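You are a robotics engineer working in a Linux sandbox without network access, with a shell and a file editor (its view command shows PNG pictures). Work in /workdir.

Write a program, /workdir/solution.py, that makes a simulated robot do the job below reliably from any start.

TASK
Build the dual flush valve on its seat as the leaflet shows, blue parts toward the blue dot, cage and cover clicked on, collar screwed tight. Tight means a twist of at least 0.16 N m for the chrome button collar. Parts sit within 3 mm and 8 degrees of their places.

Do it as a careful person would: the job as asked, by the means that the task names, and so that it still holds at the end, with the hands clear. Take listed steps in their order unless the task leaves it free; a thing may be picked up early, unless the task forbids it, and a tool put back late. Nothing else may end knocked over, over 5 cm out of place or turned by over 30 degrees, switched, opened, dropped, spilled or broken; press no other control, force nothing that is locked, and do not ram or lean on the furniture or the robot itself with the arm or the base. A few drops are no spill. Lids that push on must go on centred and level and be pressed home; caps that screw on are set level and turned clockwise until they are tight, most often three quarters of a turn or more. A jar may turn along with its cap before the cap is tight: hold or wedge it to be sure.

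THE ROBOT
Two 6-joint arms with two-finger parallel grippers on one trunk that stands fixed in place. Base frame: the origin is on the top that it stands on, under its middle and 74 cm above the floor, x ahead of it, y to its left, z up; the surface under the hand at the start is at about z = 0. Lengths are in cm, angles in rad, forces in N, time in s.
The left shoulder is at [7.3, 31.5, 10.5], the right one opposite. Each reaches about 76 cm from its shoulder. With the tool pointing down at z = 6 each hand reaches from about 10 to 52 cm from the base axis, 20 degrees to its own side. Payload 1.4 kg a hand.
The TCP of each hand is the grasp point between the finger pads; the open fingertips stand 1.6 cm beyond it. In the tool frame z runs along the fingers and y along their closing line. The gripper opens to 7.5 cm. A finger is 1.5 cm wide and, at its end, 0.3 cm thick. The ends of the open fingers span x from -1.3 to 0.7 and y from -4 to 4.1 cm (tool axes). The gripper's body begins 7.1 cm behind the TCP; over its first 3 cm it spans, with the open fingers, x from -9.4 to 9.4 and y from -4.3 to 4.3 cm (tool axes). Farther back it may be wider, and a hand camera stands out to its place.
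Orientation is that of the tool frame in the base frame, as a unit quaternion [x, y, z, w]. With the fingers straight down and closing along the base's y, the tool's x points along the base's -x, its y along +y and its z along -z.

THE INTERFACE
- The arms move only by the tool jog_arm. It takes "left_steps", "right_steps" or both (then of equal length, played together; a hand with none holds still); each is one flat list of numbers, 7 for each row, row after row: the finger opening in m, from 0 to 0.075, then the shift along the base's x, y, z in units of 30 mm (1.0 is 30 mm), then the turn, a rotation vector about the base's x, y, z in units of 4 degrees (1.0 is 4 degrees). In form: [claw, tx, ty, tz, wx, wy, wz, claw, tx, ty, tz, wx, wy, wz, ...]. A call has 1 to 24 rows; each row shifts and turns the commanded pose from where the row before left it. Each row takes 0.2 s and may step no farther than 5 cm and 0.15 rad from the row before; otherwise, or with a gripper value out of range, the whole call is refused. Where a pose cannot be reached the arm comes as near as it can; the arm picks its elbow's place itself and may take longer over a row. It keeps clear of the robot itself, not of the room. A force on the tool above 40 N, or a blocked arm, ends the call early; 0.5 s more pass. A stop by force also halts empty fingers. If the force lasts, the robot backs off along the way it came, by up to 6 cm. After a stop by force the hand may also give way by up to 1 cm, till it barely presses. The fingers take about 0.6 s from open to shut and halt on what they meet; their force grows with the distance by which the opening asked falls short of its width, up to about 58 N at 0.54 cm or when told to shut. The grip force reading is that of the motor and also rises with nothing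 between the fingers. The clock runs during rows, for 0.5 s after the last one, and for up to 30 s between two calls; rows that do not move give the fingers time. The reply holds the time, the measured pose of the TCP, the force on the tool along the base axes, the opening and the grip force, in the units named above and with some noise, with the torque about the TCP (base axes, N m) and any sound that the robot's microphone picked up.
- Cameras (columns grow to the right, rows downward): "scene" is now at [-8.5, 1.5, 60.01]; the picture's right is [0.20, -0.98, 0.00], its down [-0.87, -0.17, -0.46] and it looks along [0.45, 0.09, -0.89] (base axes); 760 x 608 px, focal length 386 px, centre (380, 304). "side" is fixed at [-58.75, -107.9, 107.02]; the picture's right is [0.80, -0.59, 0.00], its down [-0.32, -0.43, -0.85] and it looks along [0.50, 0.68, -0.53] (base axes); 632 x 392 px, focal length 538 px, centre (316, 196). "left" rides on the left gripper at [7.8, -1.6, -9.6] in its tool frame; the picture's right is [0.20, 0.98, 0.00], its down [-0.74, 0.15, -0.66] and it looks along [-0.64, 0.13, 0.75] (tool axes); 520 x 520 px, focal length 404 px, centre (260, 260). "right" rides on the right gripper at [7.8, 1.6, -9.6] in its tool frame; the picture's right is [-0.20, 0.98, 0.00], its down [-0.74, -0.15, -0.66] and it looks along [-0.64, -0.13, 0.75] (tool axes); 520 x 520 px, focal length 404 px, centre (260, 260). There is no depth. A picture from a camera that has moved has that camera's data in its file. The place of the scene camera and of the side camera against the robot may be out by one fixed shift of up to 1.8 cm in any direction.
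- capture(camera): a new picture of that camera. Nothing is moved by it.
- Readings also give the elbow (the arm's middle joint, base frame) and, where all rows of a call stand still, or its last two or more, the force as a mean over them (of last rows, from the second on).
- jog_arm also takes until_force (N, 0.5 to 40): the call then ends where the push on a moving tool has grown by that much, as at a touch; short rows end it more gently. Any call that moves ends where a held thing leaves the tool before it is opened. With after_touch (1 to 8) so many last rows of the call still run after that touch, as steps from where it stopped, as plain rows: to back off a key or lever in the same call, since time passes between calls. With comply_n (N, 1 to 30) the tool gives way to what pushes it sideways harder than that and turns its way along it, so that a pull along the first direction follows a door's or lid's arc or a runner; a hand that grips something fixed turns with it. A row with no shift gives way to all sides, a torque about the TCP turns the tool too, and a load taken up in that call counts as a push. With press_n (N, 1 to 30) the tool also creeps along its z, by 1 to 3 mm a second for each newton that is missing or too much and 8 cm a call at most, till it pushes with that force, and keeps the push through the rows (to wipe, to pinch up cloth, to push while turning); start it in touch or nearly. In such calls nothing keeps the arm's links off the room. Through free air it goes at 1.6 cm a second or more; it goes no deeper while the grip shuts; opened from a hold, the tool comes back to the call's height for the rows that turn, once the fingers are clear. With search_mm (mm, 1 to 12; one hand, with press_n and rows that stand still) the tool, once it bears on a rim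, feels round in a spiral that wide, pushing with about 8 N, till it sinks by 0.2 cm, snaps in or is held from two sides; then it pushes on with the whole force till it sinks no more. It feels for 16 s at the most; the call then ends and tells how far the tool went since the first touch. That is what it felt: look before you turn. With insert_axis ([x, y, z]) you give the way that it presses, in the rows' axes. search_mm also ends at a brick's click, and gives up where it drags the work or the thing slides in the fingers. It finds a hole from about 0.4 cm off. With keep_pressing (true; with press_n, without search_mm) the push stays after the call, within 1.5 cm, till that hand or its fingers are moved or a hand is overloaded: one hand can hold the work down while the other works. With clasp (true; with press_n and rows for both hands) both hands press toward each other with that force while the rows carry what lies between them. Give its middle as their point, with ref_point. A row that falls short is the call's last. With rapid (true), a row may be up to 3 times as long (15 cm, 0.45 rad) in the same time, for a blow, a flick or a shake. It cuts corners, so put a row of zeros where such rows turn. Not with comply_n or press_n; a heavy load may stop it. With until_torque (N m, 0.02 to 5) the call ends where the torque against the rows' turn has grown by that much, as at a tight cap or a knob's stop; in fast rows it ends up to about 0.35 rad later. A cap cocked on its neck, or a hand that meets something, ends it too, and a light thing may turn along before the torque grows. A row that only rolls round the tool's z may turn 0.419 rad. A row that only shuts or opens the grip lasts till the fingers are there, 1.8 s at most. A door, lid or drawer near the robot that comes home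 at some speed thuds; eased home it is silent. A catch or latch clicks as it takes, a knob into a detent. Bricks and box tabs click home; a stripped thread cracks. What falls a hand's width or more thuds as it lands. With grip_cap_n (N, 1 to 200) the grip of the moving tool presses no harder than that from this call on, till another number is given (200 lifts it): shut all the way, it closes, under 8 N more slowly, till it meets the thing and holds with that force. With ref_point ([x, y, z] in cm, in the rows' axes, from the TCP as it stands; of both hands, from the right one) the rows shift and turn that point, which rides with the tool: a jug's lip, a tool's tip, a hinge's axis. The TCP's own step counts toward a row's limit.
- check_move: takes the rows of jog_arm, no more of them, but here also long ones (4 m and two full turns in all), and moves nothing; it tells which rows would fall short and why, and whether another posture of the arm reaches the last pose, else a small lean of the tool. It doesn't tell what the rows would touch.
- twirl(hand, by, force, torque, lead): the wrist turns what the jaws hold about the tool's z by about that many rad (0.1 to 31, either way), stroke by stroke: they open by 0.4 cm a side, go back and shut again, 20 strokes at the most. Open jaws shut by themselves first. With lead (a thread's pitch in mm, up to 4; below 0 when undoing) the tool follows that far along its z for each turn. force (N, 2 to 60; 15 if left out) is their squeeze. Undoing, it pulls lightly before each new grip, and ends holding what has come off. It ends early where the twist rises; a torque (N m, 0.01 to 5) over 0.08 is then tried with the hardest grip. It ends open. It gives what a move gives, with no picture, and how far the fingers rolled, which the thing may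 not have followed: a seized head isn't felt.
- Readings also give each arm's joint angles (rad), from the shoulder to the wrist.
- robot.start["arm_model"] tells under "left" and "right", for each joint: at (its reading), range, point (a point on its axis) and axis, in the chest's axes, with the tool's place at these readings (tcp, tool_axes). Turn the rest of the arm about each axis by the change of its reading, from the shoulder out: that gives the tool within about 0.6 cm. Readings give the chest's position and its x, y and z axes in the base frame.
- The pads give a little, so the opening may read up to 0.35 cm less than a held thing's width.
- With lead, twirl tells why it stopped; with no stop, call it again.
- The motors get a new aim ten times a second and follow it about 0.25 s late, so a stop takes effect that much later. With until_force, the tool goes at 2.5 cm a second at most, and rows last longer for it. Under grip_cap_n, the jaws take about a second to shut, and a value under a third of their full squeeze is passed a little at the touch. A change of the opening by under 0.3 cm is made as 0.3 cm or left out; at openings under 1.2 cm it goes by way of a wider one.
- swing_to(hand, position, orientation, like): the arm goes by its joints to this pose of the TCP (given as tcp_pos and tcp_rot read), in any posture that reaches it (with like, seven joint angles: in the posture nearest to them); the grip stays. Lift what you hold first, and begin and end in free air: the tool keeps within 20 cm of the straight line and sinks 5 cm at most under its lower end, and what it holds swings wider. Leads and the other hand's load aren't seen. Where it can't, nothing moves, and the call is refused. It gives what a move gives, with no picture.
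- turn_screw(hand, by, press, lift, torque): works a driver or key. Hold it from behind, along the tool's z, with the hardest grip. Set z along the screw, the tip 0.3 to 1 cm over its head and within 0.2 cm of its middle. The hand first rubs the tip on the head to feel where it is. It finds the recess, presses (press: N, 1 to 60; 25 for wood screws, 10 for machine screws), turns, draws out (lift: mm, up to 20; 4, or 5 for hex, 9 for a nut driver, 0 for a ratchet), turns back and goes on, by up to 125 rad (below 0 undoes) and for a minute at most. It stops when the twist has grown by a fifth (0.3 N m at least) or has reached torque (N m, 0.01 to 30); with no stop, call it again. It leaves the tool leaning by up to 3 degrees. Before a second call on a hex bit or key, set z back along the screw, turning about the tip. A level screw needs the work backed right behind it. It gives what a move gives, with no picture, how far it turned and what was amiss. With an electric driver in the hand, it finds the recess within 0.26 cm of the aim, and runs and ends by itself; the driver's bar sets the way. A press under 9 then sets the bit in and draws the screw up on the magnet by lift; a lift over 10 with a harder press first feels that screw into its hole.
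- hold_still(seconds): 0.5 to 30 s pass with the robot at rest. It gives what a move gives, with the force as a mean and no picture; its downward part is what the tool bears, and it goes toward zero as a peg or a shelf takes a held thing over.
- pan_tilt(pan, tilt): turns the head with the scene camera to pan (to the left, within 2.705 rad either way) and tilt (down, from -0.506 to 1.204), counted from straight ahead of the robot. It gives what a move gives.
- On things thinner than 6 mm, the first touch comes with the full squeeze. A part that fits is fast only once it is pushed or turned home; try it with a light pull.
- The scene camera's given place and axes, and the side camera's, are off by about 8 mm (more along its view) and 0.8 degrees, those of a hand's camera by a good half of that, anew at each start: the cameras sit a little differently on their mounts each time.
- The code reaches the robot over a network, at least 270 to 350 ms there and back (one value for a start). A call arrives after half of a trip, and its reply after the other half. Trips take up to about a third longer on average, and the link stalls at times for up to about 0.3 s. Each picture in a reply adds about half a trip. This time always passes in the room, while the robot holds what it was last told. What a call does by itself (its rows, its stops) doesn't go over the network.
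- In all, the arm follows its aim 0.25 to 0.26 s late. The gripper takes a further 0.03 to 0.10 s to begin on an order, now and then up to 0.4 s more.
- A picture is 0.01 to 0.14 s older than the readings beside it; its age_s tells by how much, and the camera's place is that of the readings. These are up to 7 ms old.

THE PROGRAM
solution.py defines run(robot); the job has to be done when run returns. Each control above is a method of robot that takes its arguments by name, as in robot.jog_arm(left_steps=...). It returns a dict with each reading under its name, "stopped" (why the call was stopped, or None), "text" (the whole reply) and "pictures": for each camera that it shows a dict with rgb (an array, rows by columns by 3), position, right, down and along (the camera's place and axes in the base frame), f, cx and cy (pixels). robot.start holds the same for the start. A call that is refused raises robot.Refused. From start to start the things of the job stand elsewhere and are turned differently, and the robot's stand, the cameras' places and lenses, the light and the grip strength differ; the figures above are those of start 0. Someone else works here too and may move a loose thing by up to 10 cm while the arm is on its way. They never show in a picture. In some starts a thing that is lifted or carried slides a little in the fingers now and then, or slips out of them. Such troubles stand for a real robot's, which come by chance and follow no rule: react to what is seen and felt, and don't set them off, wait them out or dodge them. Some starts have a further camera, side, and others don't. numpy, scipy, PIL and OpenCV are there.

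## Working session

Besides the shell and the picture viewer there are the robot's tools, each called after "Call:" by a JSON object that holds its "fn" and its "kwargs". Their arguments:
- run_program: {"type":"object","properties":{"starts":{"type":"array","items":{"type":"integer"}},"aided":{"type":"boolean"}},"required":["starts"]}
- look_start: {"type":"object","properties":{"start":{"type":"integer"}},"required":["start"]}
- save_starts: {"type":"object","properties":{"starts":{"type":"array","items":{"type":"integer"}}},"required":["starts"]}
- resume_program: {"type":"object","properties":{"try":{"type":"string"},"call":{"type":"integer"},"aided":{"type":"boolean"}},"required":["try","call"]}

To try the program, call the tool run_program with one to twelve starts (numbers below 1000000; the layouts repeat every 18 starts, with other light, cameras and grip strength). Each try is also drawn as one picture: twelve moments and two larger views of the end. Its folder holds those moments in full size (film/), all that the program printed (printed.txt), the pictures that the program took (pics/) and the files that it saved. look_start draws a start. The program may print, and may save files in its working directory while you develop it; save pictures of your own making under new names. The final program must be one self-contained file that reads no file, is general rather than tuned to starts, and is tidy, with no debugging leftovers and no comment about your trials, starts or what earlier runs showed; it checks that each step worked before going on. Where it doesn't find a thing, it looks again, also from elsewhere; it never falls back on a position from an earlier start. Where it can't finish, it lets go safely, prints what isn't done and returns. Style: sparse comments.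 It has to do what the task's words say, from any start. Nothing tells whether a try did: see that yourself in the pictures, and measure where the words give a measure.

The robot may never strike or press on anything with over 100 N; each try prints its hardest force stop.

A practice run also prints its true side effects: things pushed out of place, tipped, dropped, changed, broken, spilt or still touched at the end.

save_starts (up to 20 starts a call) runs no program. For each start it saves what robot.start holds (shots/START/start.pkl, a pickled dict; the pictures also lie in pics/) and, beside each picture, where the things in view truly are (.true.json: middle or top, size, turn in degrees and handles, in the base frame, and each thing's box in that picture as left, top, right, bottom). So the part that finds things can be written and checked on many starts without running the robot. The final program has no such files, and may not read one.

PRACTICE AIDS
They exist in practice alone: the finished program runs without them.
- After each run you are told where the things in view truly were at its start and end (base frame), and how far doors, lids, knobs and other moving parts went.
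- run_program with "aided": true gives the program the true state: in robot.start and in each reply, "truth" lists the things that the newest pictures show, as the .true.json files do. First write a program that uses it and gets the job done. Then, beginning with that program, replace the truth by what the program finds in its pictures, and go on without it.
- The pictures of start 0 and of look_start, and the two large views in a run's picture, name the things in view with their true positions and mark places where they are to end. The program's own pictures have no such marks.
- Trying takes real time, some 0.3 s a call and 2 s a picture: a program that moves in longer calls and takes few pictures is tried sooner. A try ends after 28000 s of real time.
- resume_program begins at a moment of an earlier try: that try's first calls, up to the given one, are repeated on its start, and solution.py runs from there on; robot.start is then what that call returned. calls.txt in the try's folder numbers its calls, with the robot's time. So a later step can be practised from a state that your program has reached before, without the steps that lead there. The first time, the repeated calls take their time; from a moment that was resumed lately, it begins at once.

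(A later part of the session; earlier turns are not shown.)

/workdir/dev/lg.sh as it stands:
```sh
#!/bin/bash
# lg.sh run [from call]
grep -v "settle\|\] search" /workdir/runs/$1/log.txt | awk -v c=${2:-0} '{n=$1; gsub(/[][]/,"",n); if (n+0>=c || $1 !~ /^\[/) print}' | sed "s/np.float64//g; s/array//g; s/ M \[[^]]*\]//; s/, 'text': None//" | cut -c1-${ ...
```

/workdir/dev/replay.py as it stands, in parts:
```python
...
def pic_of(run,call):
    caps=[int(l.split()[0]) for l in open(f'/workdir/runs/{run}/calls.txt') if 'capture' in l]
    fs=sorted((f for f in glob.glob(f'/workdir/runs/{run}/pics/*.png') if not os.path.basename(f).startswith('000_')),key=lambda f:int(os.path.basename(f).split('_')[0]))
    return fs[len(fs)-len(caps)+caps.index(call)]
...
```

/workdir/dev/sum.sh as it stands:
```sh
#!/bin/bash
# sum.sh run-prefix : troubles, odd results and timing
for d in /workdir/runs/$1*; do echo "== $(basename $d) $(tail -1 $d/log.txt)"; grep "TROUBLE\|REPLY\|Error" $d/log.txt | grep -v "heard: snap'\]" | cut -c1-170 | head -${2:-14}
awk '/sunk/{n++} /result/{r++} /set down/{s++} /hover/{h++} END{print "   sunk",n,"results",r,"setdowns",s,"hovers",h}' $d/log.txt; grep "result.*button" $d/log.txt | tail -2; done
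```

```bash
cd /workdir && dev/sum.sh 043 4 | cut -c1-200; dev/lg.sh 043_start27 0 200 | awk '/===== blue float/,/===== green float/' | head -40
```

```text
== 043_start27 [631] end 1288s
[184] TROUBLE the jaws did not close on the blue float
[194] TROUBLE the blue float is not where it was seen
[209] TROUBLE the blue float is not where it was seen
[287] TROUBLE the blue float was not found
   sunk 11 results 12 setdowns 2 hovers 32
[625]   result green button [0.8 -1.3 0.2mm -0.1 -0.1 0.2deg]
[627]   result blue button [-0.1 -2.1 -0.1mm 3.0 0.4 -2.5deg]
== 043_start28 [656] end 1279s
[53] TROUBLE the jaws did not close on the washer
[305]    REPLY stopped in row 4 (right hand): it sank and bears again, or is held from two sides; the commanded pose is now the measured one ['the right tool went since t
[310]    REPLY None ['right hand out of reach, approached as far as the arm can: row 7 (row 7: joint 4 at its end (1 is at the shoulder); short by 0.4 cm and 0.0 rad)']
[310] TROUBLE the right arm stopped short (out of reach)
   sunk 10 results 9 setdowns 2 hovers 28
== 043_start29 [635] end 1276s
[366] TROUBLE the jaws did not close on the green push rod
[516]    REPLY stopped in row 13 (right hand): the held thing left the tool; the commanded pose is now the measured one ['heard: pop', 'stopped in row 13 (right hand): th
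[516] TROUBLE the right arm stopped short (stopped in row 13 (right hand): the held thing left the tool; the commanded pose is now the measured one)
[519]    REPLY None ['heard: pop']
   sunk 10 results 10 setdowns 2 hovers 28
[565]   result blue button [0.3 -1.3 0.4mm 0.4 -0.6 -1.9deg]
== 043_start30 [802] end 1699s
[103] TROUBLE the cage is not where it was seen
[460]    REPLY None ['heard: pop']
[522] TROUBLE the cage and cover are not both clicked on
[561] TROUBLE the cage and cover are not both clicked on
   sunk 10 results 10 setdowns 2 hovers 26
[486]   result blue button [-0.4 -1.3 0.3mm 3.8 -0.9 0.8deg]
== 043_start31 [555] end 1147s
[490] TROUBLE the green button is not to be seen in the fingers
   sunk 11 results 12 setdowns 3 hovers 37
[549]   result green button [0.2 -0.4 0.0mm -1.9 1.3 0.1deg]
[551]   result blue button [-0.5 -1.0 -0.3mm 2.4 -0.4 0.2deg]
== 043_start32 [558] end 1145s
[211]    REPLY stopped in row 4 (right hand): it sank and bears again, or is held from two sides; the commanded pose is now the measured one ['the right tool went since t
[459] TROUBLE the jaws did not close on the blue button
   sunk 11 results 12 setdowns 2 hovers 35
[552]   result green button [1.1 -0.1 0.0mm -2.3 1.3 0.9deg]
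[554]   result blue button [-0.3 -0.7 0.4mm 1.0 0.5 -0.5deg]
[175] ===== blue float 386s
[175] plan blue float left cost 1.3+0.7 tilt 20 tcp z 4.62 at [10.27 17.29 -0.  ]  []
[178] inspect blue float score 0.72 edges 0.73 122 moved [-3.5 -0.0 4.0mm 1.0 -0.2 0.0deg] z 0.40
[181]   reach {} [0.2 0.6 -1.6mm 0.0 0.1 0.2deg] F [ 0.3 -0.3  0.9] w 5.81
[182]   gripped {}  F [-0.04 -0.3   0.59] w 0.0
[184] TROUBLE the jaws did not close on the blue float
[188] plan blue float right cost 1.5+0.9 tilt 30 tcp z 3.95 at [ 9.92 17.29  0.4 ]  []
[192] inspect blue float score 0.37 edges 0.59 75 moved [-77.7 -57.5 -0.8mm -0.6 0.9 0.0deg] z 0.32
[192] plan blue float right cost 0.3+0.5 tilt 20 tcp z 3.99 at [ 2.15 11.54  0.32]  []
[194] inspect blue float score 0.31 edges 0.50 119 moved [-0.3 0.5 -0.1mm 0.2 -0.1 -0.0deg] z 0.32
[194] TROUBLE the blue float is not where it was seen
[205] plan blue float left cost 0.4+0.6 tilt 25 tcp z 3.97 at [ 2.29 11.59 -0.  ]  []
[209] inspect blue float score 0.23 edges 0.43 119 moved [1.1 -2.9 2.6mm 0.5 0.1 -0.0deg] z 0.26
[209] TROUBLE the blue float is not where it was seen
[287] TROUBLE the blue float was not found
[297] plan blue float left cost 0.8+0.5 tilt 25 tcp z 4.61 at [ 2.29 11.56  0.  ]  []
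[300] inspect blue float score 0.57 edges 0.67 117 moved [0.4 -4.5 4.0mm 0.5 -0.2 -0.0deg] z 0.40
[303]   reach {} [1.3 0.6 0.0mm 0.4 -0.2 0.1deg] F [-0.5  0.8  1. ] w 5.76
[304]   gripped {}  F [-0.08  0.6   0.77] w 3.46
[310] held blue float own 0.49/131 0.54/53 base 0.63/209 0.69/325 grip [0.0 -0.0 -0.0mm -0.0 0.0 0.0deg] local [2.3 0.8 0.4mm -0.3 0.1 0.2deg]
[310]   hover blue float [-2.4 -0.0 15.4mm -0.4 0.0 -0.0deg]
[319] held blue float own 0.47/120 0.54/51 base 0.61/217 0.71/325 grip [-0.0 0.0 0.1mm -0.0 0.0 0.0deg] local [0.9 -0.5 1.2mm -0.0 -0.1 0.1deg]
[319]   hover blue float [1.2 1.4 0.6mm -0.1 -0.2 -0.0deg]
[322] held blue float own 0.45/120 0.61/52 base 0.63/214 0.70/325 grip [0.1 -0.0 -0.1mm -0.0 0.0 0.0deg] local [1.0 -0.3 1.4mm -0.1 -0.1 0.1deg]
[322]   hover blue float [0.1 -0.1 -0.6mm -0.2 0.1 -0.0deg]
[323]   sink {'rows': 24, 'gone': 5.84} [-0.5 -0.4 -58.4mm 0.0 0.0 0.0deg] F [ 2.69 -2.63  2.24] w 3.43
[324]   sink {'rows': 9, 'gone': 8.02} [-0.7 -0.9 -80.2mm -0.2 -0.4 0.2deg] F [ 2.28 -2.27  2.15] w 3.43
[325]   sink {'rows': 2, 'gone': 8.02} [-0.6 -0.8 -80.2mm -0.3 -0.4 0.1deg] F [ 2.01 -2.35  4.19] w 3.43
[325]   sunk {'height': 0.06, 'release': 0.0, 'askew': 0.0}  F [ 2.01 -2.35  4.19] w 3.43
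[330] placed blue float own 0.55/98 0.68/36 base 0.74/204 0.73/295
[330]   result blue float [-0.1 -0.1 0.4mm -0.5 0.0 -0.0deg]
[330] ===== green float 592s
```

```bash
cd /workdir && dev/lg.sh 043_start28 0 200 | awk '/===== washer/,/===== lift tube/' | head -24; echo; dev/lg.sh 043_start28 0 200 | grep -B12 -A3 "out of reach)" | head -30; echo;  dev/lg.sh 043_start29 0 200 | grep -B8 -A4 "did not close" | head -20
```

```text
[44] ===== washer 132s
[44] plan washer left cost 0.8+1.1 tilt 5 tcp z 2.17 at [25.96 13.45 -0.  ]  []
[47] inspect washer score 0.82 edges 0.72 167 moved [-2.0 1.2 -0.1mm 0.2 0.1 0.0deg] z -0.01
[50]   reach {} [-0.2 0.2 0.1mm 0.0 -0.0 -0.1deg] F [-0.4 -0.7  1. ] w 7.0
[51]   gripped {}  F [ 0.08 -0.18  1.04] w 4.34
[53] TROUBLE the jaws did not close on the washer
[55] plan washer right cost 1.0+1.2 tilt 15 tcp z 2.18 at [25.76 13.57 -0.01]  []
[60] inspect washer score 0.82 edges 0.79 175 moved [1.8 -0.7 2.0mm 0.5 -0.1 -0.0deg] z 0.19
[63]   reach {} [-1.5 -1.9 -1.5mm -0.6 0.5 0.0deg] F [ 0.5 -1.6  0.3] w 7.0
[66]   reach {} [-0.1 -0.4 2.9mm 0.3 0.2 0.0deg] F [-0.1 -0.1  1.6] w 7.0
[69]   reach {} [-0.2 0.1 2.6mm 0.4 0.1 0.1deg] F [-1.   0.6  0.7] w 7.0
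[72]   reach {} [-1.1 -0.7 0.5mm -0.1 0.1 -0.0deg] F [ 1.  -0.7  0.2] w 7.0
[73]   gripped {}  F [ 0.28 -0.26  0.95] w 4.48
[79] held washer own 0.67/146 0.53/59 base 0.69/411 0.68/336 grip [-0.1 -0.1 0.2mm -0.3 -0.1 -1.4deg] local [2.0 -2.0 0.5mm 0.2 -0.2 -0.3deg]
[79]   hover washer [0.3 0.8 13.6mm -0.3 0.4 -0.0deg]
[84] held washer own 0.68/147 0.66/54 base 0.68/384 0.69/294 grip [-0.2 0.0 0.2mm 1.0 -0.3 3.7deg] local [0.4 -0.9 -0.0mm 0.1 -0.1 -0.1deg]
[84]   hover washer [1.6 -1.4 0.6mm -0.0 -0.3 -0.0deg]
[88] held washer own 0.66/148 0.66/53 base 0.67/369 0.69/288 grip [-0.1 -0.0 0.1mm 0.6 -0.1 2.2deg] local [0.4 -1.0 0.1mm 0.1 -0.1 -0.0deg]
[88]   hover washer [-0.5 -0.0 -1.3mm -0.3 0.2 0.0deg]
[89]   sink {'rows': 4, 'gone': 0.9} [0.2 1.1 -9.0mm 0.1 0.0 0.0deg] F [0.58 0.16 1.37] w 4.48
[89]   sunk {'height': 0.22, 'release': 0.15, 'askew': 0.0}  F [0.58 0.16 1.37] w 4.48
[94] placed washer own 0.61/154 0.71/46 base 0.69/444 0.68/308
[94]   result washer [-0.5 0.7 0.2mm 0.2 -0.0 0.0deg]
[94] ===== lift tube 202s

[291]   gripped {}  F [0.19 0.52 0.82] w 0.5
[299] held blue push rod own 0.62/49 0.55/14 base 0.60/302 0.50/137 grip [-0.4 -0.1 0.6mm 0.5 -3.2 -0.2deg] local [0.2 -1.9 1.2mm 0.6 -0.4 0.2deg]
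[299]   hover blue push rod [-1.8 2.0 15.1mm 4.3 -4.1 0.1deg]
[303] held blue push rod own 0.66/50 0.58/13 base 0.60/348 0.49/135 grip [-0.0 -0.0 0.1mm 0.0 -0.1 -0.0deg] local [0.6 -2.1 1.7mm 0.7 -0.6 0.0deg]
[303]   hover blue push rod [-0.4 0.6 -1.3mm -0.2 0.1 -0.0deg]
[304]   sink {'rows': 9, 'gone': 0.85} [-0.4 -0.2 -8.5mm 0.7 -0.7 0.1deg] F [3.6  3.28 3.54] w 0.5
[305]    REPLY stopped in row 4 (right hand): it sank and bears again, or is held from two sides; the commanded pose is now the measured one ['the right tool went since the first touch: [0.0, -0.08, -
[305]   sink {'rows': 4, 'gone': 1.27} [-0.2 -0.9 -12.7mm 0.6 -0.6 0.0deg] F [2.9  2.25 5.34] w 0.5
[307] SLIP blue push rod 0.34 -> 0.36 [6.6 -0.5 15.8mm 0.1 -0.1 -0.1deg]
[307] held blue push rod own 0.32/19 0.02/2 base 0.56/353 0.52/128 grip [-0.5 0.0 0.5mm -0.1 -0.2 0.0deg] local [0.7 -1.7 1.3mm 0.7 -0.3 0.2deg]
[307]   sunk {'height': -1.69, 'release': 0.0, 'askew': 0.09}  F [2.9  2.25 5.34] w 0.5
[310]    REPLY None ['right hand out of reach, approached as far as the arm can: row 7 (row 7: joint 4 at its end (1 is at the shoulder); short by 0.4 cm and 0.0 rad)']
[310] TROUBLE the right arm stopped short (out of reach)
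[312] plan blue push rod left cost 0.5+0.5 tilt 25 tcp z 3.77 at [34.16  3.09 12.13]  []
[316] inspect blue push rod score 0.63 edges 0.75 34 moved [-0.1 -0.2 1.7mm 0.3 0.6 0.0deg] z 12.30
[319]   reach {} [-0.2 1.9 0.8mm 0.3 0.2 0.3deg] F [-1.  -0.6  1.3] w 2.83

[353]   sunk {'height': -0.0, 'release': 0.0, 'askew': 0.0}  F [ 1.54 -0.71  4.21] w 0.52
[358] placed blue push rod own 0.75/37 0.62/18 base 0.57/379 0.61/127
[358]   result blue push rod [0.4 -0.1 -0.5mm 0.2 0.2 0.0deg]
[358] ===== green push rod 685s
[358] plan green push rod right cost 0.3+0.3 tilt 20 tcp z 3.79 at [ 28.89 -54.39   0.72]  []
[360] inspect green push rod score 0.66 edges 0.73 32 moved [1.7 -1.0 0.2mm 1.8 0.2 0.0deg] z 0.35
[363]   reach {} [0.4 0.0 0.7mm -0.1 -0.0 -0.4deg] F [0.3 1.  0.6] w 2.81
[364]   gripped {}  F [0.04 0.67 0.44] w 1.33
[366] TROUBLE the jaws did not close on the green push rod
[368] plan green push rod right cost 0.4+2.1 tilt -20 tcp z 3.76 at [ 29.14 -54.87   0.35]  []
[370] inspect green push rod score 0.53 edges 0.70 13 moved [-0.1 0.6 -0.1mm -1.6 0.1 0.0deg] z 0.87
[373]   reach {} [-1.2 0.3 -0.2mm 0.1 0.5 0.1deg] F [-0.2 -0.3  1.1] w 2.81
[374]   gripped {}  F [-0.54  0.12  0.51] w 0.52
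```

```bash
cd /workdir && dev/lg.sh 043_start31 0 200 | awk '/===== green button/,0' | head -40; echo; dev/lg.sh 043_start32 0 200 | grep -B8 -A8 "did not close" | head -20; cat dev/cat.py; python3 dev/cat.py 043_start27 194 209 300
```

```text
[480] ===== green button 1034s
[480] plan green button right cost 2.3+10.8 tilt 35 tcp z 2.52 at [ 59.34 -20.71   0.  ]  [(([ 45., -43.]), (1.0))]
[482] inspect green button score 0.71 edges 0.76 101 moved [1.9 -0.0 4.5mm 0.0 -0.7 0.6deg] z 0.46
[485]   reach {} [-1.1 0.4 -1.6mm 0.1 0.1 0.1deg] F [-0.6 -1.   1. ] w 6.3
[486]   gripped {}  F [-3.04 -0.26  0.16] w 4.06
[490] SLIP green button 0.15 -> 0.16 [-0.0 -0.1 0.5mm -0.0 0.5 -0.1deg]
[490] TROUBLE the green button is not to be seen in the fingers
[494] SLIP green button 0.17 -> 0.17 [0.2 0.1 0.3mm 0.3 0.5 0.3deg]
[497]   sink {'rows': 9, 'gone': 0.85} [5.0 -1.9 -8.5mm -0.5 -1.3 0.0deg] F [-0.11  0.13  2.7 ] w 4.06
[497]   set down {} [4.9 -1.7 4.5mm -0.1 -0.8 -0.3deg] F [-0.11  0.13  2.7 ] w 4.06
[500] plan green button right cost 0.6+9.8 tilt -5 tcp z 2.61 at [ 45.45 -43.5    0.  ]  [(([ 35., -34.]), (1.0))]
[502] inspect green button score 0.79 edges 0.81 110 moved [-1.4 0.7 6.1mm -0.6 -0.2 -0.5deg] z 0.62
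[505]   reach {} [-0.4 0.1 -0.4mm -0.0 0.1 -0.1deg] F [ 1.1 -0.1  1.1] w 4.16
[506]   gripped {}  F [-0.45  0.62  1.24] w 1.91
[513]   sink {'rows': 9, 'gone': 1.06} [0.5 0.3 -10.6mm 0.0 0.0 0.0deg] F [ 0.14 -0.16  2.54] w 1.91
[513]   set down {} [0.7 0.3 4.4mm 0.1 0.2 0.2deg] F [ 0.14 -0.16  2.54] w 1.91
[516] plan green button right cost 2.3+2.4 tilt 30 tcp z 3.20 at [ 35.14 -33.57   0.  ]  []
[518] inspect green button score 0.71 edges 0.73 107 moved [-2.6 -1.1 3.8mm -0.5 0.4 -1.9deg] z 0.39
[521]   reach {} [0.2 0.0 -0.1mm 0.3 0.2 0.1deg] F [0.3 0.  1.1] w 6.3
[522]   gripped {}  F [-0.08 -0.28  0.92] w 3.99
[530] held green button own 0.62/103 0.33/35 base 0.40/18 0.63/69 grip [0.0 0.0 0.0mm -0.1 0.2 -0.2deg] local [-1.3 -2.5 1.6mm -0.0 -0.3 -0.3deg]
[530]   hover green button [1.0 12.5 13.6mm -0.6 -0.2 1.5deg]
[533] held green button own 0.66/91 0.50/33 base 0.59/71 0.63/69 grip [0.0 0.0 -0.1mm 0.0 -0.0 0.0deg] local [-0.5 -1.3 0.7mm 0.5 0.0 0.1deg]
[533]   hover green button [0.3 -1.6 -2.3mm -0.9 -0.2 -0.7deg]
[535] held green button own 0.66/91 0.47/33 base 0.61/71 0.63/69 grip [-0.0 -0.0 0.0mm -0.0 0.0 -0.0deg] local [-0.4 -1.3 0.7mm 0.5 -0.0 0.1deg]
[535]   hover green button [0.2 -10.5 11.2mm -0.9 -0.2 -0.7deg]
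[540] held green button own 0.65/89 0.47/22 base 0.57/63 0.63/69 grip [-0.1 -0.1 0.1mm -0.1 -0.1 -0.1deg] local [-0.3 -1.1 0.8mm 0.4 -0.1 0.1deg]
[540]   hover green button [-0.2 -0.7 0.9mm 0.0 -0.0 0.0deg]
[541]   sink {'rows': 5, 'gone': 1.06} [0.7 1.0 -10.6mm -0.1 0.2 0.1deg] F [2.17 1.02 4.26] w 3.99
[542]   sink {'rows': 2, 'gone': 1.06} [0.6 1.0 -10.6mm -0.2 0.2 0.0deg] F [1.68 0.07 5.51] w 3.99
[544] held green button own 0.51/78 0.69/17 base 0.55/70 0.63/69 grip [-0.1 -0.1 0.0mm 0.0 -0.1 0.0deg] local [-0.2 -0.6 0.7mm 0.4 0.0 0.0deg]
[544]   sunk {'height': 0.58, 'release': 0.75, 'askew': 0.03}  F [1.68 0.07 5.51] w 3.99
[549] placed green button own 0.55/70 0.72/30 base 0.64/69
[549]   result green button [0.2 -0.4 0.0mm -1.9 1.3 0.1deg]
[551] placed blue button own 0.92/59 0.53/23 base 0.64/69
[551]   result blue button [-0.5 -1.0 -0.3mm 2.4 -0.4 0.2deg]
[555] end 1147s

[446]   turn {'turned': 1119} [6.3 1.7 1.6mm -1.2 -1.7 1.6deg] F [ 2.2 -3.6  4.3] w 5.54
[450] placed collar own 0.56/246 base 0.61/53
[450]   result collar [-0.2 -0.4 0.3mm 0.2 0.9 -0.0deg]
[450] ===== blue button 954s
[450] plan blue button left cost 1.9+3.2 tilt -20 tcp z 2.56 at [23.89  8.22  0.  ]  []
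[453] inspect blue button score 0.70 edges 0.81 97 moved [2.0 4.7 2.7mm 0.0 -0.0 0.9deg] z 0.28
[456]   reach {} [-1.1 1.0 -0.6mm -0.3 0.7 0.2deg] F [-1.  -0.1 -0.1] w 6.33
[457]   gripped {}  F [-0.22  0.39  0.5 ] w 0.0
[459] TROUBLE the jaws did not close on the blue button
[461] plan blue button right cost 0.4+6.8 tilt 15 tcp z 2.61 at [24.09  8.7   0.28]  [(([18., 10.]), (1.0))]
[468] inspect blue button score 0.50 edges 0.68 49 moved [-100.2 3.7 -2.2mm 0.0 0.3 18.8deg] z 0.05
[468] plan blue button left cost 0.0+6.7 tilt -0 tcp z 2.62 at [14.07  9.06  0.05]  [(([27., 31.]), (1.0))]
[474] inspect blue button score 0.83 edges 0.82 98 moved [-2.6 1.2 0.8mm -0.2 0.2 2.5deg] z 0.14
[477]   reach {} [-1.3 -0.9 -0.9mm 0.3 0.6 -0.1deg] F [-0.4  0.3  1.2] w 4.21
[478]   gripped {}  F [ 0.04 -0.28  1.16] w 1.92
[482] SLIP blue button 0.45 -> 0.47 [0.1 0.1 0.1mm 0.4 -0.6 -1.4deg]
[485]   sink {'rows': 9, 'gone': 1.23} [-0.1 0.1 -12.3mm 0.0 0.0 0.0deg] F [-0.05 -0.23  1.56] w 1.92
import sys,glob,cv2,numpy as np
run=sys.argv[1]; ims=[]
for c in sys.argv[2:]:
    for f in sorted(glob.glob(f'/workdir/runs/{run}/o{int(c):04d}_*.jpg')): ims.append(cv2.imread(f))
tiles=[]
for im in ims: tiles+=[im[:,k:k+780] for k in range(0,im.shape[1],780)]
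while len(tiles)%2: tiles.append(np.zeros_like(tiles[0]))
cv2.imwrite('/workdir/v/a.jpg',np.vstack([np.hstack(tiles[k:k+2]) for k in range(0,len(tiles),2)]),[cv2.IMWRITE_JPEG_QUALITY,85])
```

View /workdir/v/a.jpg

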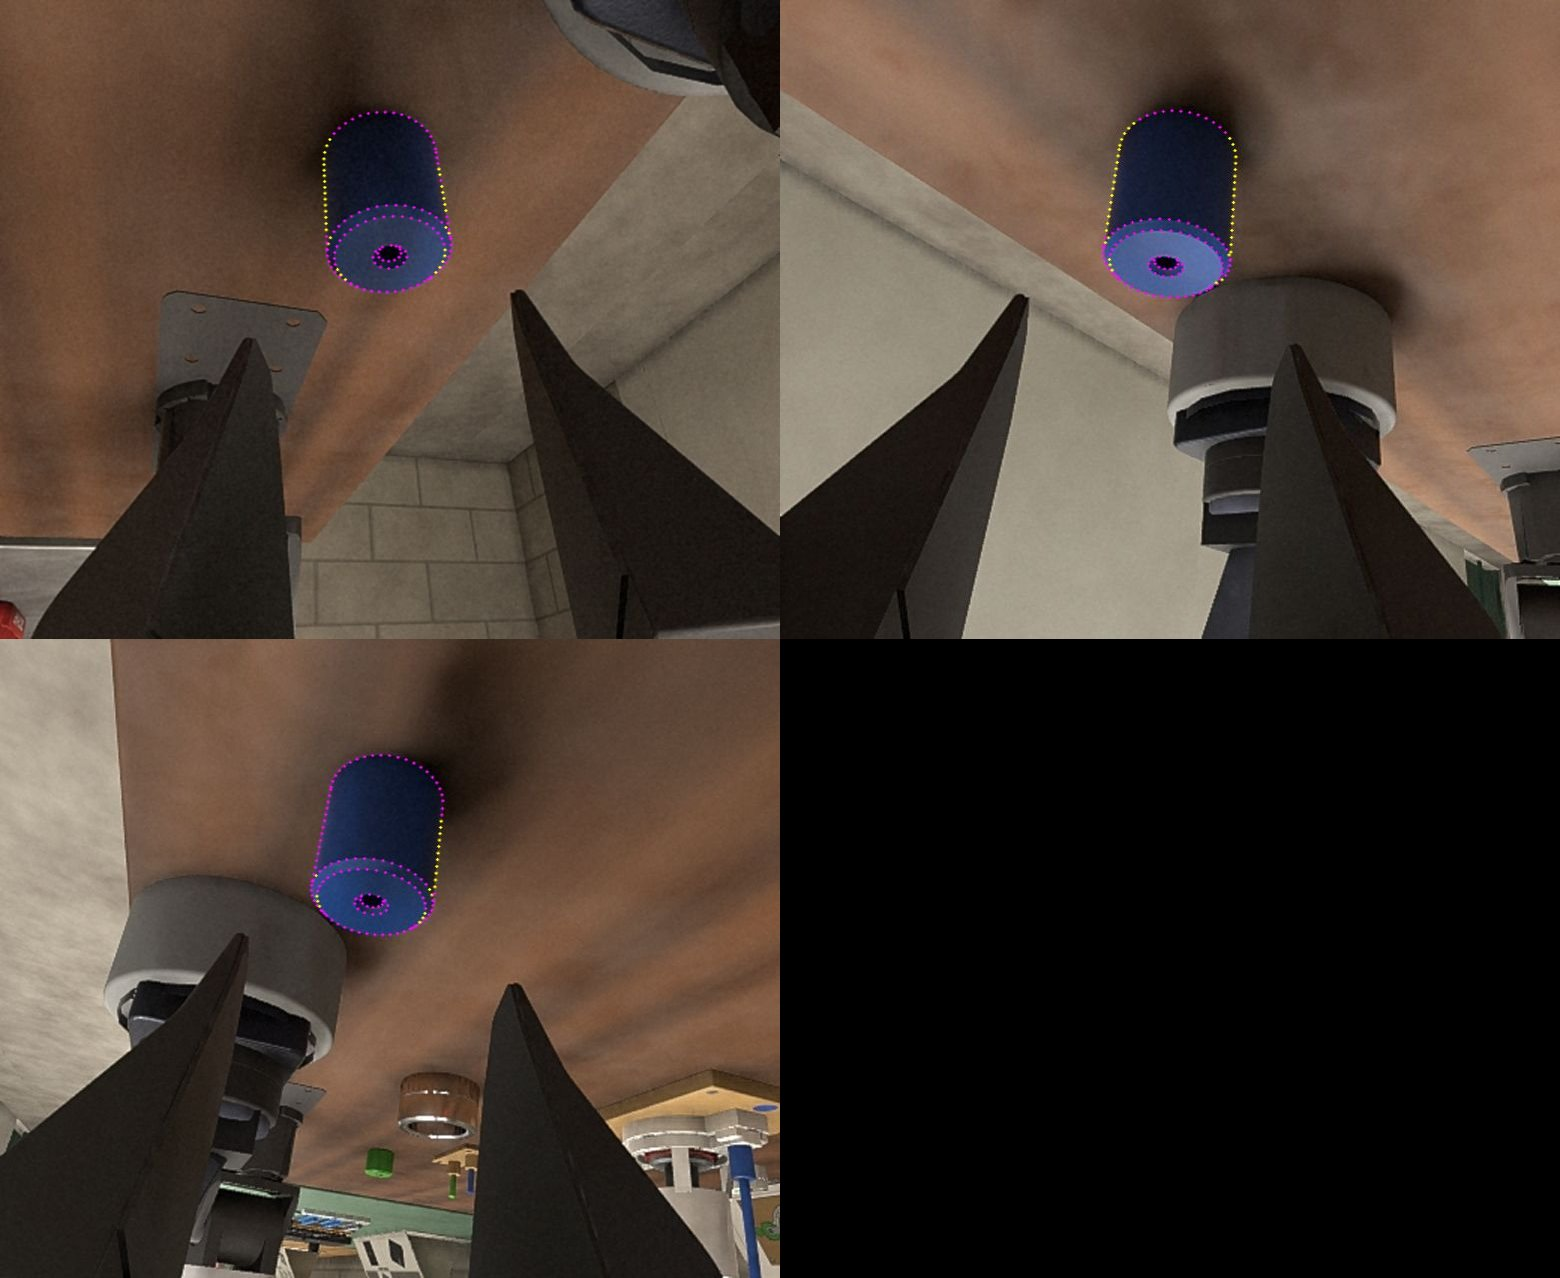

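```bash
cd /workdir && cat src/d_fit.py && python3 - <<'E'
import cv2,glob
im=cv2.imread(glob.glob('runs/043_start27/o0209_*')[0]); cv2.imwrite('v/a.jpg',cv2.resize(im[90:320,280:500],None,fx=4,fy=4,interpolation=cv2.INTER_CUBIC))
E
grep -h "inspect" runs/04[23]*/log.txt | awk '{for(i=1;i<=NF;i++) if($i=="score") s=i; n=""; for(i=3;i<s;i++) n=n" "$i; if($(s+1)>0.5 && $NF<1.5){c[n]++; z[n]+=$NF; zz[n]+=$NF*$NF}} END{for(n in c) printf "%s n=%d z=%.2f sd=%.2f\n",n,c[n],z[n]/c[n],sqrt(zz[n]/c[n]-(z[n]/c[n])^2)}'
```

```text
# ---------------------------------------------------------------- fitting models to pictures

def tint(rgb):
    x = np.log(np.maximum(rgb, 0) + 8.0)
    return np.stack([x[..., 0] - x[..., 1], x[..., 1] - x[..., 2], x.mean(-1)], -1)


class View:
    """A picture with its camera's pose T, which a fit may refine."""

    def __init__(self, picture, T=None):
        self.rgb = np.ascontiguousarray(picture["rgb"])
        self.f, self.centre = picture["f"], np.array([picture["cx"], picture["cy"]]) - 0.5
        u, _, v = np.linalg.svd(np.array([picture["right"], picture["down"], picture["along"]], float).T)
        self.T = pose(u @ v, picture["position"]) if T is None else T
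        self.size = np.array(self.rgb.shape[1::-1])
        self.smooth = cv2.GaussianBlur(self.rgb.astype(np.float32), (0, 0), 0.6)
        self.screens, self.balls, self.arm = [], np.zeros((0, 4)), None
        c = tint(self.smooth[::6, ::6].reshape(-1, 3))
        brown = (np.abs(c[:, :2] - TINT[TABLE, :2]) < 0.2).all(1) & (c[:, 0] > 0.75 * c[:, 1])
        self.bias = np.array([0, 0, 4.5])
        if brown.sum() > 200:
            self.bias = np.median(c[brown], 0) - TINT[TABLE]

    def project(self, P):
        c = (np.asarray(P, float) - self.T[:3, 3]) @ self.T[:3, :3]
        return self.centre + self.f * c[..., :2] / np.maximum(c[..., 2:], 0.5)

    def rays(self, px):
        d = (np.asarray(px, float) - self.centre) / self.f
        return unit(np.concatenate([d, np.ones(d.shape[:-1] + (1,))], -1)) @ self.T[:3, :3].T

    def ground(self, px, z=0.0):
        d = self.rays(px)
        return self.T[:3, 3] + d * ((z - self.T[2, 3]) / np.minimum(d[..., 2:], -1e-3))

    def inside(self, px, border=2):
        return ((px > border) & (px < self.size - 1 - border)).all(-1)

    def sample(self, px):
        px = np.asarray(px, np.float32)
        flat = px.reshape(len(px), -1, 2)
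        return cv2.remap(self.smooth, flat, None, cv2.INTER_LINEAR, borderMode=cv2.BORDER_REPLICATE).reshape(
            px.shape[:-1] + (3,))

    def hidden(self, P):
        """Which points lie behind the robot's links."""
        eye = self.T[:3, 3]
        rays, to = unit(P - eye), self.balls[:, :3] - eye
        ahead = rays @ to.T
        near = (to ** 2).sum(1) - ahead ** 2 < self.balls[:, 3] ** 2
        return (near & (ahead > 0) & (ahead < np.linalg.norm(P - eye, axis=1)[:, None])).any(1)

    def scenery(self, bodies):
        return list(bodies) + [Body(shape, self.T @ T) for shape, T in self.screens]


class Edges:
    """The visible edges of one body in one view, and the picture's edges that may match them."""

    def __init__(self, view, body, bodies):
        self.view, self.body = view, body
        eye = view.T[:3, 3]
        local, along = body.shape.edges(move(inv(body.T), eye))
        P = move(body.T, local)
        px = view.project(P)
        step = (view.project(P + 0.01 * along @ body.T[:3, :3].T) - px) * 100
        length = np.linalg.norm(step, axis=1)
        k = np.flatnonzero(view.inside(px, 3) & (length > 0.25) & ((P - eye) @ view.T[:3, 2] > 2))
        k = k[~view.hidden(P[k])]
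        scenery = view.scenery(bodies)
        depth = np.linalg.norm(P[k] - eye, axis=1)
        seen = cast(scenery, eye, unit(P[k] - eye))[0] > depth - 0.05
        k, depth = k[seen], depth[seen]
        across = unit(step[k])[:, ::-1] * [1, -1]
        reach = np.minimum(0.5, 0.03 * view.f / depth)[:, None]
        (da, ma, na, _), (db, mb, nb, _) = (cast(scenery, eye, view.rays(px[k] + s * reach * across)) for s in (-1, 1))
        apart = np.abs(da - db) > 0.5
        real = ((ma != mb) | apart | ((na * nb).sum(1) < 0.85)) & (np.minimum(da, db) > depth - 0.6)
        self.index, self.local, self.px, self.across = k[real], local[k[real]], px[k[real]], across[real]
        self.sides = np.c_[ma, mb][real]
        self.front = (db < da)[real].astype(int)
        self.apart = apart[real]
        self.rise = (nb[:, 2] - na[:, 2])[real]
        plain = (ma == mb)[real]
        self.weight = np.minimum(length[self.index] / 4, 1.5) * np.where(plain, 0.35, 1.0)

    def strength(self, colours, spread):
        """How well colour profiles across the edges (last but one axis) look like these edges at each step."""
        d = np.diff(colours, axis=-2)
        light = d.mean(-1)
        size = np.sqrt(light ** 2 + ((d - light[..., None]) ** 2).sum(-1))
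        c = tint(colours) - self.view.bias
        n = colours.shape[-2]
        at = np.arange(n - 1)
        a, b = c[:, np.maximum(at - spread + 1, 0)], c[:, np.minimum(at + spread, n - 1)]
        want_a, want_b = TINT[self.sides[:, 0]][:, None], TINT[self.sides[:, 1]][:, None]
        scale = np.array([1, 1, 0.3])
        want, got = (want_b - want_a) * scale, (b - a) * scale
        share = (want * got).sum(-1) / ((want ** 2).sum(-1) + 1e-6)
        plain = (self.sides[:, 0] == self.sides[:, 1])[:, None]
        shiny = (self.sides == CHROME).any(1)[:, None]
        shade = np.where((self.rise[:, None] * light < 0) & (np.abs(self.rise) > 0.45)[:, None], 0.35, 1.0)
        fit = np.where(shiny, 0.8, np.where(plain, shade, np.clip(share / 0.4, 0.06, 1)))
        off = [np.linalg.norm((x - w)[..., :2], axis=-1) / (0.22 + 0.5 * np.linalg.norm(w[..., :2], axis=-1))
               for x, w in ((a, want_a), (b, want_b))]
        own = np.where(plain, np.maximum(*off), np.where(self.front[:, None] == 0, *off))
        fit = fit * np.where(shiny, 1.0, 1 / (1 + own ** 4))
        contrast = (np.abs(got[..., 2]) / 0.3 + np.linalg.norm(got[..., :2], axis=-1))
        contrast = np.minimum(contrast, size * 2 * spread / (colours[:, 1:].mean(-1) + 8) * 2)
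        return size, fit * contrast ** 2 / (contrast ** 2 + 0.15 ** 2)

    def search(self, reach):
        """Keeps the best few edges within reach pixels across each model edge."""
        s = np.arange(-reach - 1.5, reach + 1.6, 0.5)
        line = self.px[:, None] + s[None, :, None] * self.across[:, None]
        side = self.across[:, None, ::-1] * [1, -1]
        colours = sum(self.view.sample(line + t * side) for t in (-1.2, 0, 1.2)) / 3
        size, score = self.strength(colours, 3)
        size = cv2.GaussianBlur(size, (3, 1), 0)
        low, mid, high = size[:, :-2], size[:, 1:-1], size[:, 2:]
        score = np.where((mid > low) & (mid >= high), score[:, 1:-1], 0)
        where = (s[1:-2] + 0.25) + 0.25 * (low - high) / np.minimum(low - 2 * mid + high, -1e-6)
        best = np.argsort(-score * np.exp(-(where / (2 * reach)) ** 2), 1)[:, :4]
        self.score = np.take_along_axis(score, best, 1)
        self.offset = np.where(self.score > 0, np.take_along_axis(where, best, 1), 99.0)

    def misses(self):
        px = self.view.project(move(self.body.T, self.local))
        return self.offset - ((px - self.px) * self.across).sum(1)[:, None]

    def matched(self, blur):
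        """Offset of each point to its likeliest edge, and the weight of that match."""
        miss = self.misses()
        w = self.score * np.exp(-0.5 * (miss / blur) ** 2)
        total = w.sum(1)
        return (w * miss).sum(1) / (total + 1e-9), self.weight * total / (total + 0.15)

    def slopes(self):
        """How the points move across their edges with a nudge of the body and of the camera."""
        view = self.view
        P = move(self.body.T, self.local)
        c = (P - view.T[:3, 3]) @ view.T[:3, :3]
        g = np.c_[self.across, -(self.across * c[:, :2]).sum(1) / c[:, 2]] * (view.f / c[:, 2:]) @ view.T[:3, :3].T
        return np.c_[g, np.cross(P - self.body.T[:3, 3], g)], -np.c_[g, np.cross(P - view.T[:3, 3], g)]

    def support(self, blur=1.0):
        """The share of the model's edges that the picture bears out, and how much edge there is."""
        if len(self.local) <= 3:
            return 0.0, 0.0
        best = (self.score * np.exp(-0.5 * (self.misses() / blur) ** 2)).max(1)
        return float(best @ self.weight / self.weight.sum()), float(self.weight.sum())

    def best_shift(self, reach, step=1.0, most=160):
        """The shift of the whole outline in the picture, within reach pixels, that fits best."""
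        k = np.argsort(-self.weight * (1 + 0.8 * np.sin(np.arange(len(self.weight)) * 2.4)))[:most]
        few = object.__new__(Edges)
        few.view = self.view
        for name in ("px", "across", "sides", "front", "rise", "weight"):
            setattr(few, name, getattr(self, name)[k])
        g = np.arange(-reach, reach + 0.1, step)
        shifts = np.stack(np.meshgrid(g, g), -1).reshape(-1, 2)
        shifts = shifts[np.linalg.norm(shifts, axis=1) <= reach]
        side = few.across[:, ::-1] * [1, -1]
        lanes = np.arange(-reach, reach + 2.9, 3.0)
        s = np.arange(-reach - 3, reach + 3.1, 1.0)
        maps = []
        for lane in lanes:
            line = (few.px + lane * side)[:, None] + s[None, :, None] * few.across[:, None]
            maps.append(few.strength(self.view.sample(line), 2)[1])
        maps = np.stack(maps, 1).astype(np.float32)
        maps = cv2.GaussianBlur(maps.reshape(-1, len(s) - 1), (0, 0), sigmaX=max(1.0, reach / 14), sigmaY=0.01)
        maps = maps.reshape(len(k), len(lanes), -1)
        i = np.rint((side @ shifts.T + reach) / 3).astype(int)
        j = np.rint(few.across @ shifts.T + reach + 2.5).astype(int)
        total = few.weight @ maps[np.arange(len(k))[:, None], i, j] / few.weight.sum()
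        best = np.argmax(total * (1 - 0.15 * (shifts ** 2).sum(1) / reach ** 2))
        return shifts[best], float(total[best])


class Tie:
    """A belief that thing.T @ handle lies at expected in the frame of base (or the base frame), within spread."""

    def __init__(self, thing, spread, base=None, handle=None, expected=None):
        self.thing, self.base, self.spread = thing, base, np.asarray(spread, float)
        self.handle = np.eye(4) if handle is None else handle
        self.expected = self.now() if expected is None else expected

    def now(self):
        T = self.thing.T @ self.handle
        return T if self.base is None else inv(self.base.T) @ T

    def linear(self):
        """The scaled error along the expected frame's axes, and its slopes for both ends."""
        want = self.expected if self.base is None else self.base.T @ self.expected
        got = self.thing.T @ self.handle
        axes = np.kron(np.eye(2), want[:3, :3].T) / self.spread[:, None]
        slopes = {}
        for end, sign in ((self.thing, 1), (self.base, -1)):
            if end is not None:
                J = np.eye(6)
                J[:3, 3:] = np.cross(np.eye(3), got[:3, 3] - end.T[:3, 3]).T
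                slopes[id(end)] = sign * axes @ J
        return axes @ gap(want, got), slopes


def spread(length, angle):
    return np.r_[np.broadcast_to(length, 3), np.broadcast_to(angle, 3) * DEG]


def fit(pairs, bodies, free, ties, reaches=(8, 4, 2.5), noise=1.0):
    """Moves the free views and bodies till the edges of each (view, body) pair match the pictures."""
    slot = {id(thing): slice(6 * i, 6 * i + 6) for i, thing in enumerate(free)}
    for reach in reaches:
        found = [Edges(view, body, bodies) for view, body in pairs]
        used = [e for e in found if len(e.local) > 3]
        for e in used:
            e.search(reach)
        for blur in np.maximum(reach * np.array([0.6, 0.45, 0.33, 0.25, 0.25]), 0.7):
            H, g = np.eye(6 * len(free)) * 1e-4, np.zeros(6 * len(free))
            terms = []
            for e in used:
                miss, w = e.matched(blur)
                w = np.sqrt(w) / (noise * max(1.0, blur))
                terms.append((-miss * w, {id(end): J * w[:, None] for end, J in zip((e.body, e.view), e.slopes())}))
            for error, slopes in terms + [tie.linear() for tie in ties]:
                ends = [(slot[key], J) for key, J in slopes.items() if key in slot]
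                for a, Ja in ends:
                    g[a] += Ja.T @ error
                    for b, Jb in ends:
                        H[a, b] += Ja.T @ Jb
            step = -np.linalg.solve(H, g)
            for thing in free:
                thing.T = nudge(thing.T, step[slot[id(thing)]])
    return found, np.linalg.inv(H)


 blue float n=11 z=0.22 sd=0.19
 cage n=8 z=0.44 sd=0.13
 green button n=13 z=0.26 sd=0.20
 blue button n=10 z=0.14 sd=0.09
 collar n=2 z=0.34 sd=0.01
 blue push rod n=4 z=0.59 sd=0.04
 washer n=14 z=0.10 sd=0.12
 lift tube n=13 z=0.39 sd=0.13
 green push rod n=10 z=0.61 sd=0.15
 cover n=10 z=0.21 sd=0.13
 green float n=10 z=0.19 sd=0.10
```

View /workdir/v/a.jpg

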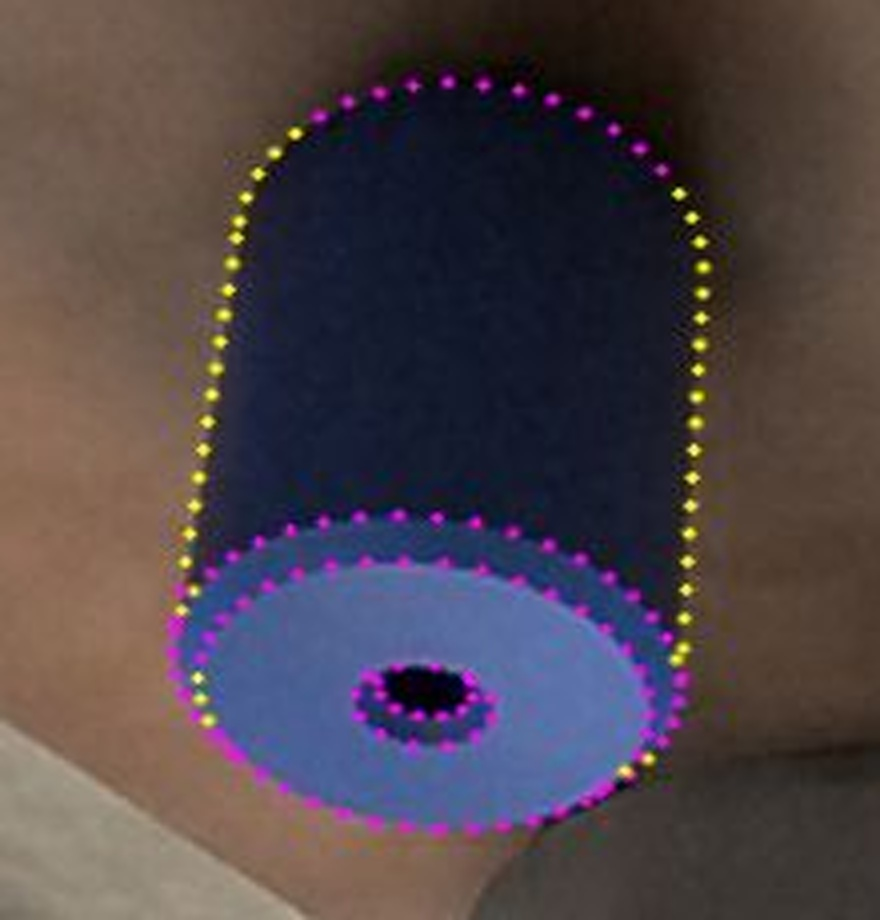

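```bash
cd /workdir && cat src/f_find.py | sed -n 95,201p; cd dev && python3 - <<'E'
from replay import *
ims=[cv2.imread(pic_of('043_start31',c)) for c in (490,494)]
cv2.imwrite('/workdir/v/a.jpg',np.hstack(ims))
E
```

```text
def find(view, thing, bodies, near=None):
    """Poses on the table where the picture may show the thing, each after its score, the best first."""
    mask = table_mask(view, bodies)
    matches, found = [], []
    for middle, size in blobs(view, mask, thing):
        if near is None or norm((view.ground(middle, 1.0) - near)[:2]) < 16:
            for rest, odds in zip(thing.rests, thing.odds):
                best = sorted(colour_matches(view, mask, thing, rest, middle, size), key=lambda m: -m[0])[:2]
                matches += [(score * odds, T, rest, odds) for score, T in best]
    for score, T, rest, odds in sorted(matches, key=lambda m: -m[0])[:7]:
        body = Body(thing.shape, T)
        px = max(3.0, 0.45 * view.f / norm(body.middle() - view.T[:3, 3]))
        edges, _ = fit([(view, body)], bodies + [body], [body], [on_table(body, rest, view)], (px, px / 2 + 1.5, 2))
        colour, in_sight = colour_support(view, body, bodies)
        score = max(score, np.sqrt(score * 0.9 * odds * colour))
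        found.append((score * np.sqrt(edges[0].support()[0] * min(in_sight / 0.6, 1)), body.T))
    return sorted(found, key=lambda m: -m[0])


def colour_support(view, body, bodies):
    """How well the picture's colours go with the body, and the share of the body that is in sight."""
    corners = view.project(move(body.T, body.shape.points))
    px = np.stack(np.meshgrid(*np.linspace(corners.min(0), corners.max(0), 36).T), -1).reshape(-1, 2)
    eye, rays = view.T[:3, 3], view.rays(px)
    dist, material, normal, owner = cast([body], eye, rays)
    seen = (owner == 0) & view.inside(px) & ~view.hidden(eye + rays * dist[:, None])
    seen &= cast(view.scenery([b for b in bodies if b is not body]), eye, rays)[0] > dist - 0.05
    if seen.sum() < 5:
        return 0.0, 0.0
    c = tint(view.sample(px)) - view.bias
    scores, weights = [], []
    for k in np.unique(material[seen]):
        face = c[seen & (material == k)]
        scores.append(np.max([likeness(face, k, level) for level in (-2, -1, 0, 1)], 0).mean())
        weights.append(np.sqrt(len(face)) * (2.5 if k in (BLUE, GREEN) else 1))
    return float(np.exp(np.average(np.log(0.1 + 0.9 * np.array(scores)), weights=weights))), seen.sum() / (owner == 0).sum()


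def track(views, shape, T, bodies, give, reach, handle=None):
    """The pose near T, within about give, that fits the pictures best, after its score."""
    body = Body(shape, T)
    bodies = bodies + [body]
    tie = Tie(body, give, handle=handle)
    shift_body(views[0], body, bodies, reach)
    edges, _ = fit([(view, body) for view in views], bodies, [body], [tie], (min(reach, 9), 5, 2.5))
    return score_of(edges, bodies), body.T


def score_of(edges, bodies):
    """How well the pictures' edges and colours bear out a fitted body."""
    shares, amounts = np.array([e.support() for e in edges]).T
    colours = np.array([colour_support(e.view, e.body, bodies)[0] for e in edges])
    return float(0.9 * (colours * np.sqrt(shares)) @ amounts / (amounts.sum() + 1e-6))


def streak(view, rod, T):
    """A score for a rod at T that is too thin for the picture to show its colour unmixed."""
    around = np.stack(np.meshgrid(*[np.arange(-2, 2.1, 0.5)] * 2), -1).reshape(-1, 2)
    px = view.project(move(T, np.outer(np.linspace(2, 3.5, 4), UP)))[:, None] + around
    c = tint(view.sample(px))[..., :2] - view.bias[:2] - TINT[TABLE, :2]
    u, v = want = TINT[rod.colour, :2] - TINT[TABLE, :2]
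    share = (c @ want - 0.5 * np.abs(c @ (v, -u))) / (want @ want)
    return min(3 * (share.max(1).mean() - 0.2), 0.56) * view.inside(px).all(), T


def find_leaflet(view, leaflet, bodies):
    """The leaflet's pose, from where its pale face meets the table."""
    c = tint(view.smooth) - view.bias
    face = cv2.GaussianBlur(likeness(c, WHITE, 0.3) - likeness(c, TABLE), (0, 0), 1.5)
    x, y, yaw = (g.ravel() for g in np.meshgrid(np.arange(42, 76, 0.7), np.arange(-45, 46, 1.0), np.arange(-24, 25, 2) * DEG))
    T = pose(rz(yaw), np.c_[x, y, 0 * x])
    along = np.linspace(-20, 20, 11)
    probes = ([(-9.2, a, 0.8) for a in along] + [(-9.65 + 0.58 * z, 20.2 * s, z) for z in (2, 5) for s in (-1, 1)],
              [(-10.8, a, 0) for a in along] + [(-9.65 + 0.58 * z, 22.2 * s, z) for z in (2, 5) for s in (-1, 1)])
    inner, outer = (np.clip(view.project(move(T, P)), 0, view.size - 1).astype(int) for P in probes)
    score = (face[inner[..., 1], inner[..., 0]] - face[outer[..., 1], outer[..., 0]]).mean(1) / 2
    body = Body(leaflet.shape, T[score.argmax()])
    fit([(view, body)], bodies + [body], [body], [on_table(body, np.eye(4), view)], (5, 3))
    return score.max(), body.T


def outline_shift(view, body, bodies, reach):
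    """The ray to the body's middle, and the ray to where the picture shows it, within reach pixels."""
    edges, px = Edges(view, body, bodies), view.project(body.middle())
    return view.rays(px), view.rays(px + (edges.best_shift(reach, 1.5)[0] if len(edges.local) > 8 else 0))


def turn_view(view, body, bodies, reach):
    believed, seen = outline_shift(view, body, bodies, reach)
    view.T = pose(turn_onto(seen, believed) @ view.T[:3, :3], view.T[:3, 3])


def shift_body(view, body, bodies, reach):
    believed, seen = outline_shift(view, body, bodies, reach)
    body.T = pose(p=(seen - believed) * norm(body.middle() - view.T[:3, 3])) @ body.T


def mount_from_fingers(view, jaws, mount):
    """Where a hand's camera sits in its tool frame, from its picture of the fingers."""
    view = copy(view)
    view.T, view.screens, view.balls = mount, [], view.balls[:0]
    tie, fingers = Tie(view, spread(0.7, 0.6)), Body(jaws, np.eye(4))
    believed, seen = outline_shift(view, fingers, [fingers], 45)
    view.T = pose(p=(believed - seen) * norm(mount[:3, 3])) @ mount
    fit([(view, fingers)], [fingers], [view], [tie], (20, 14, 9, 6, 4, 2.5), noise=2.0)
    return view.T
```

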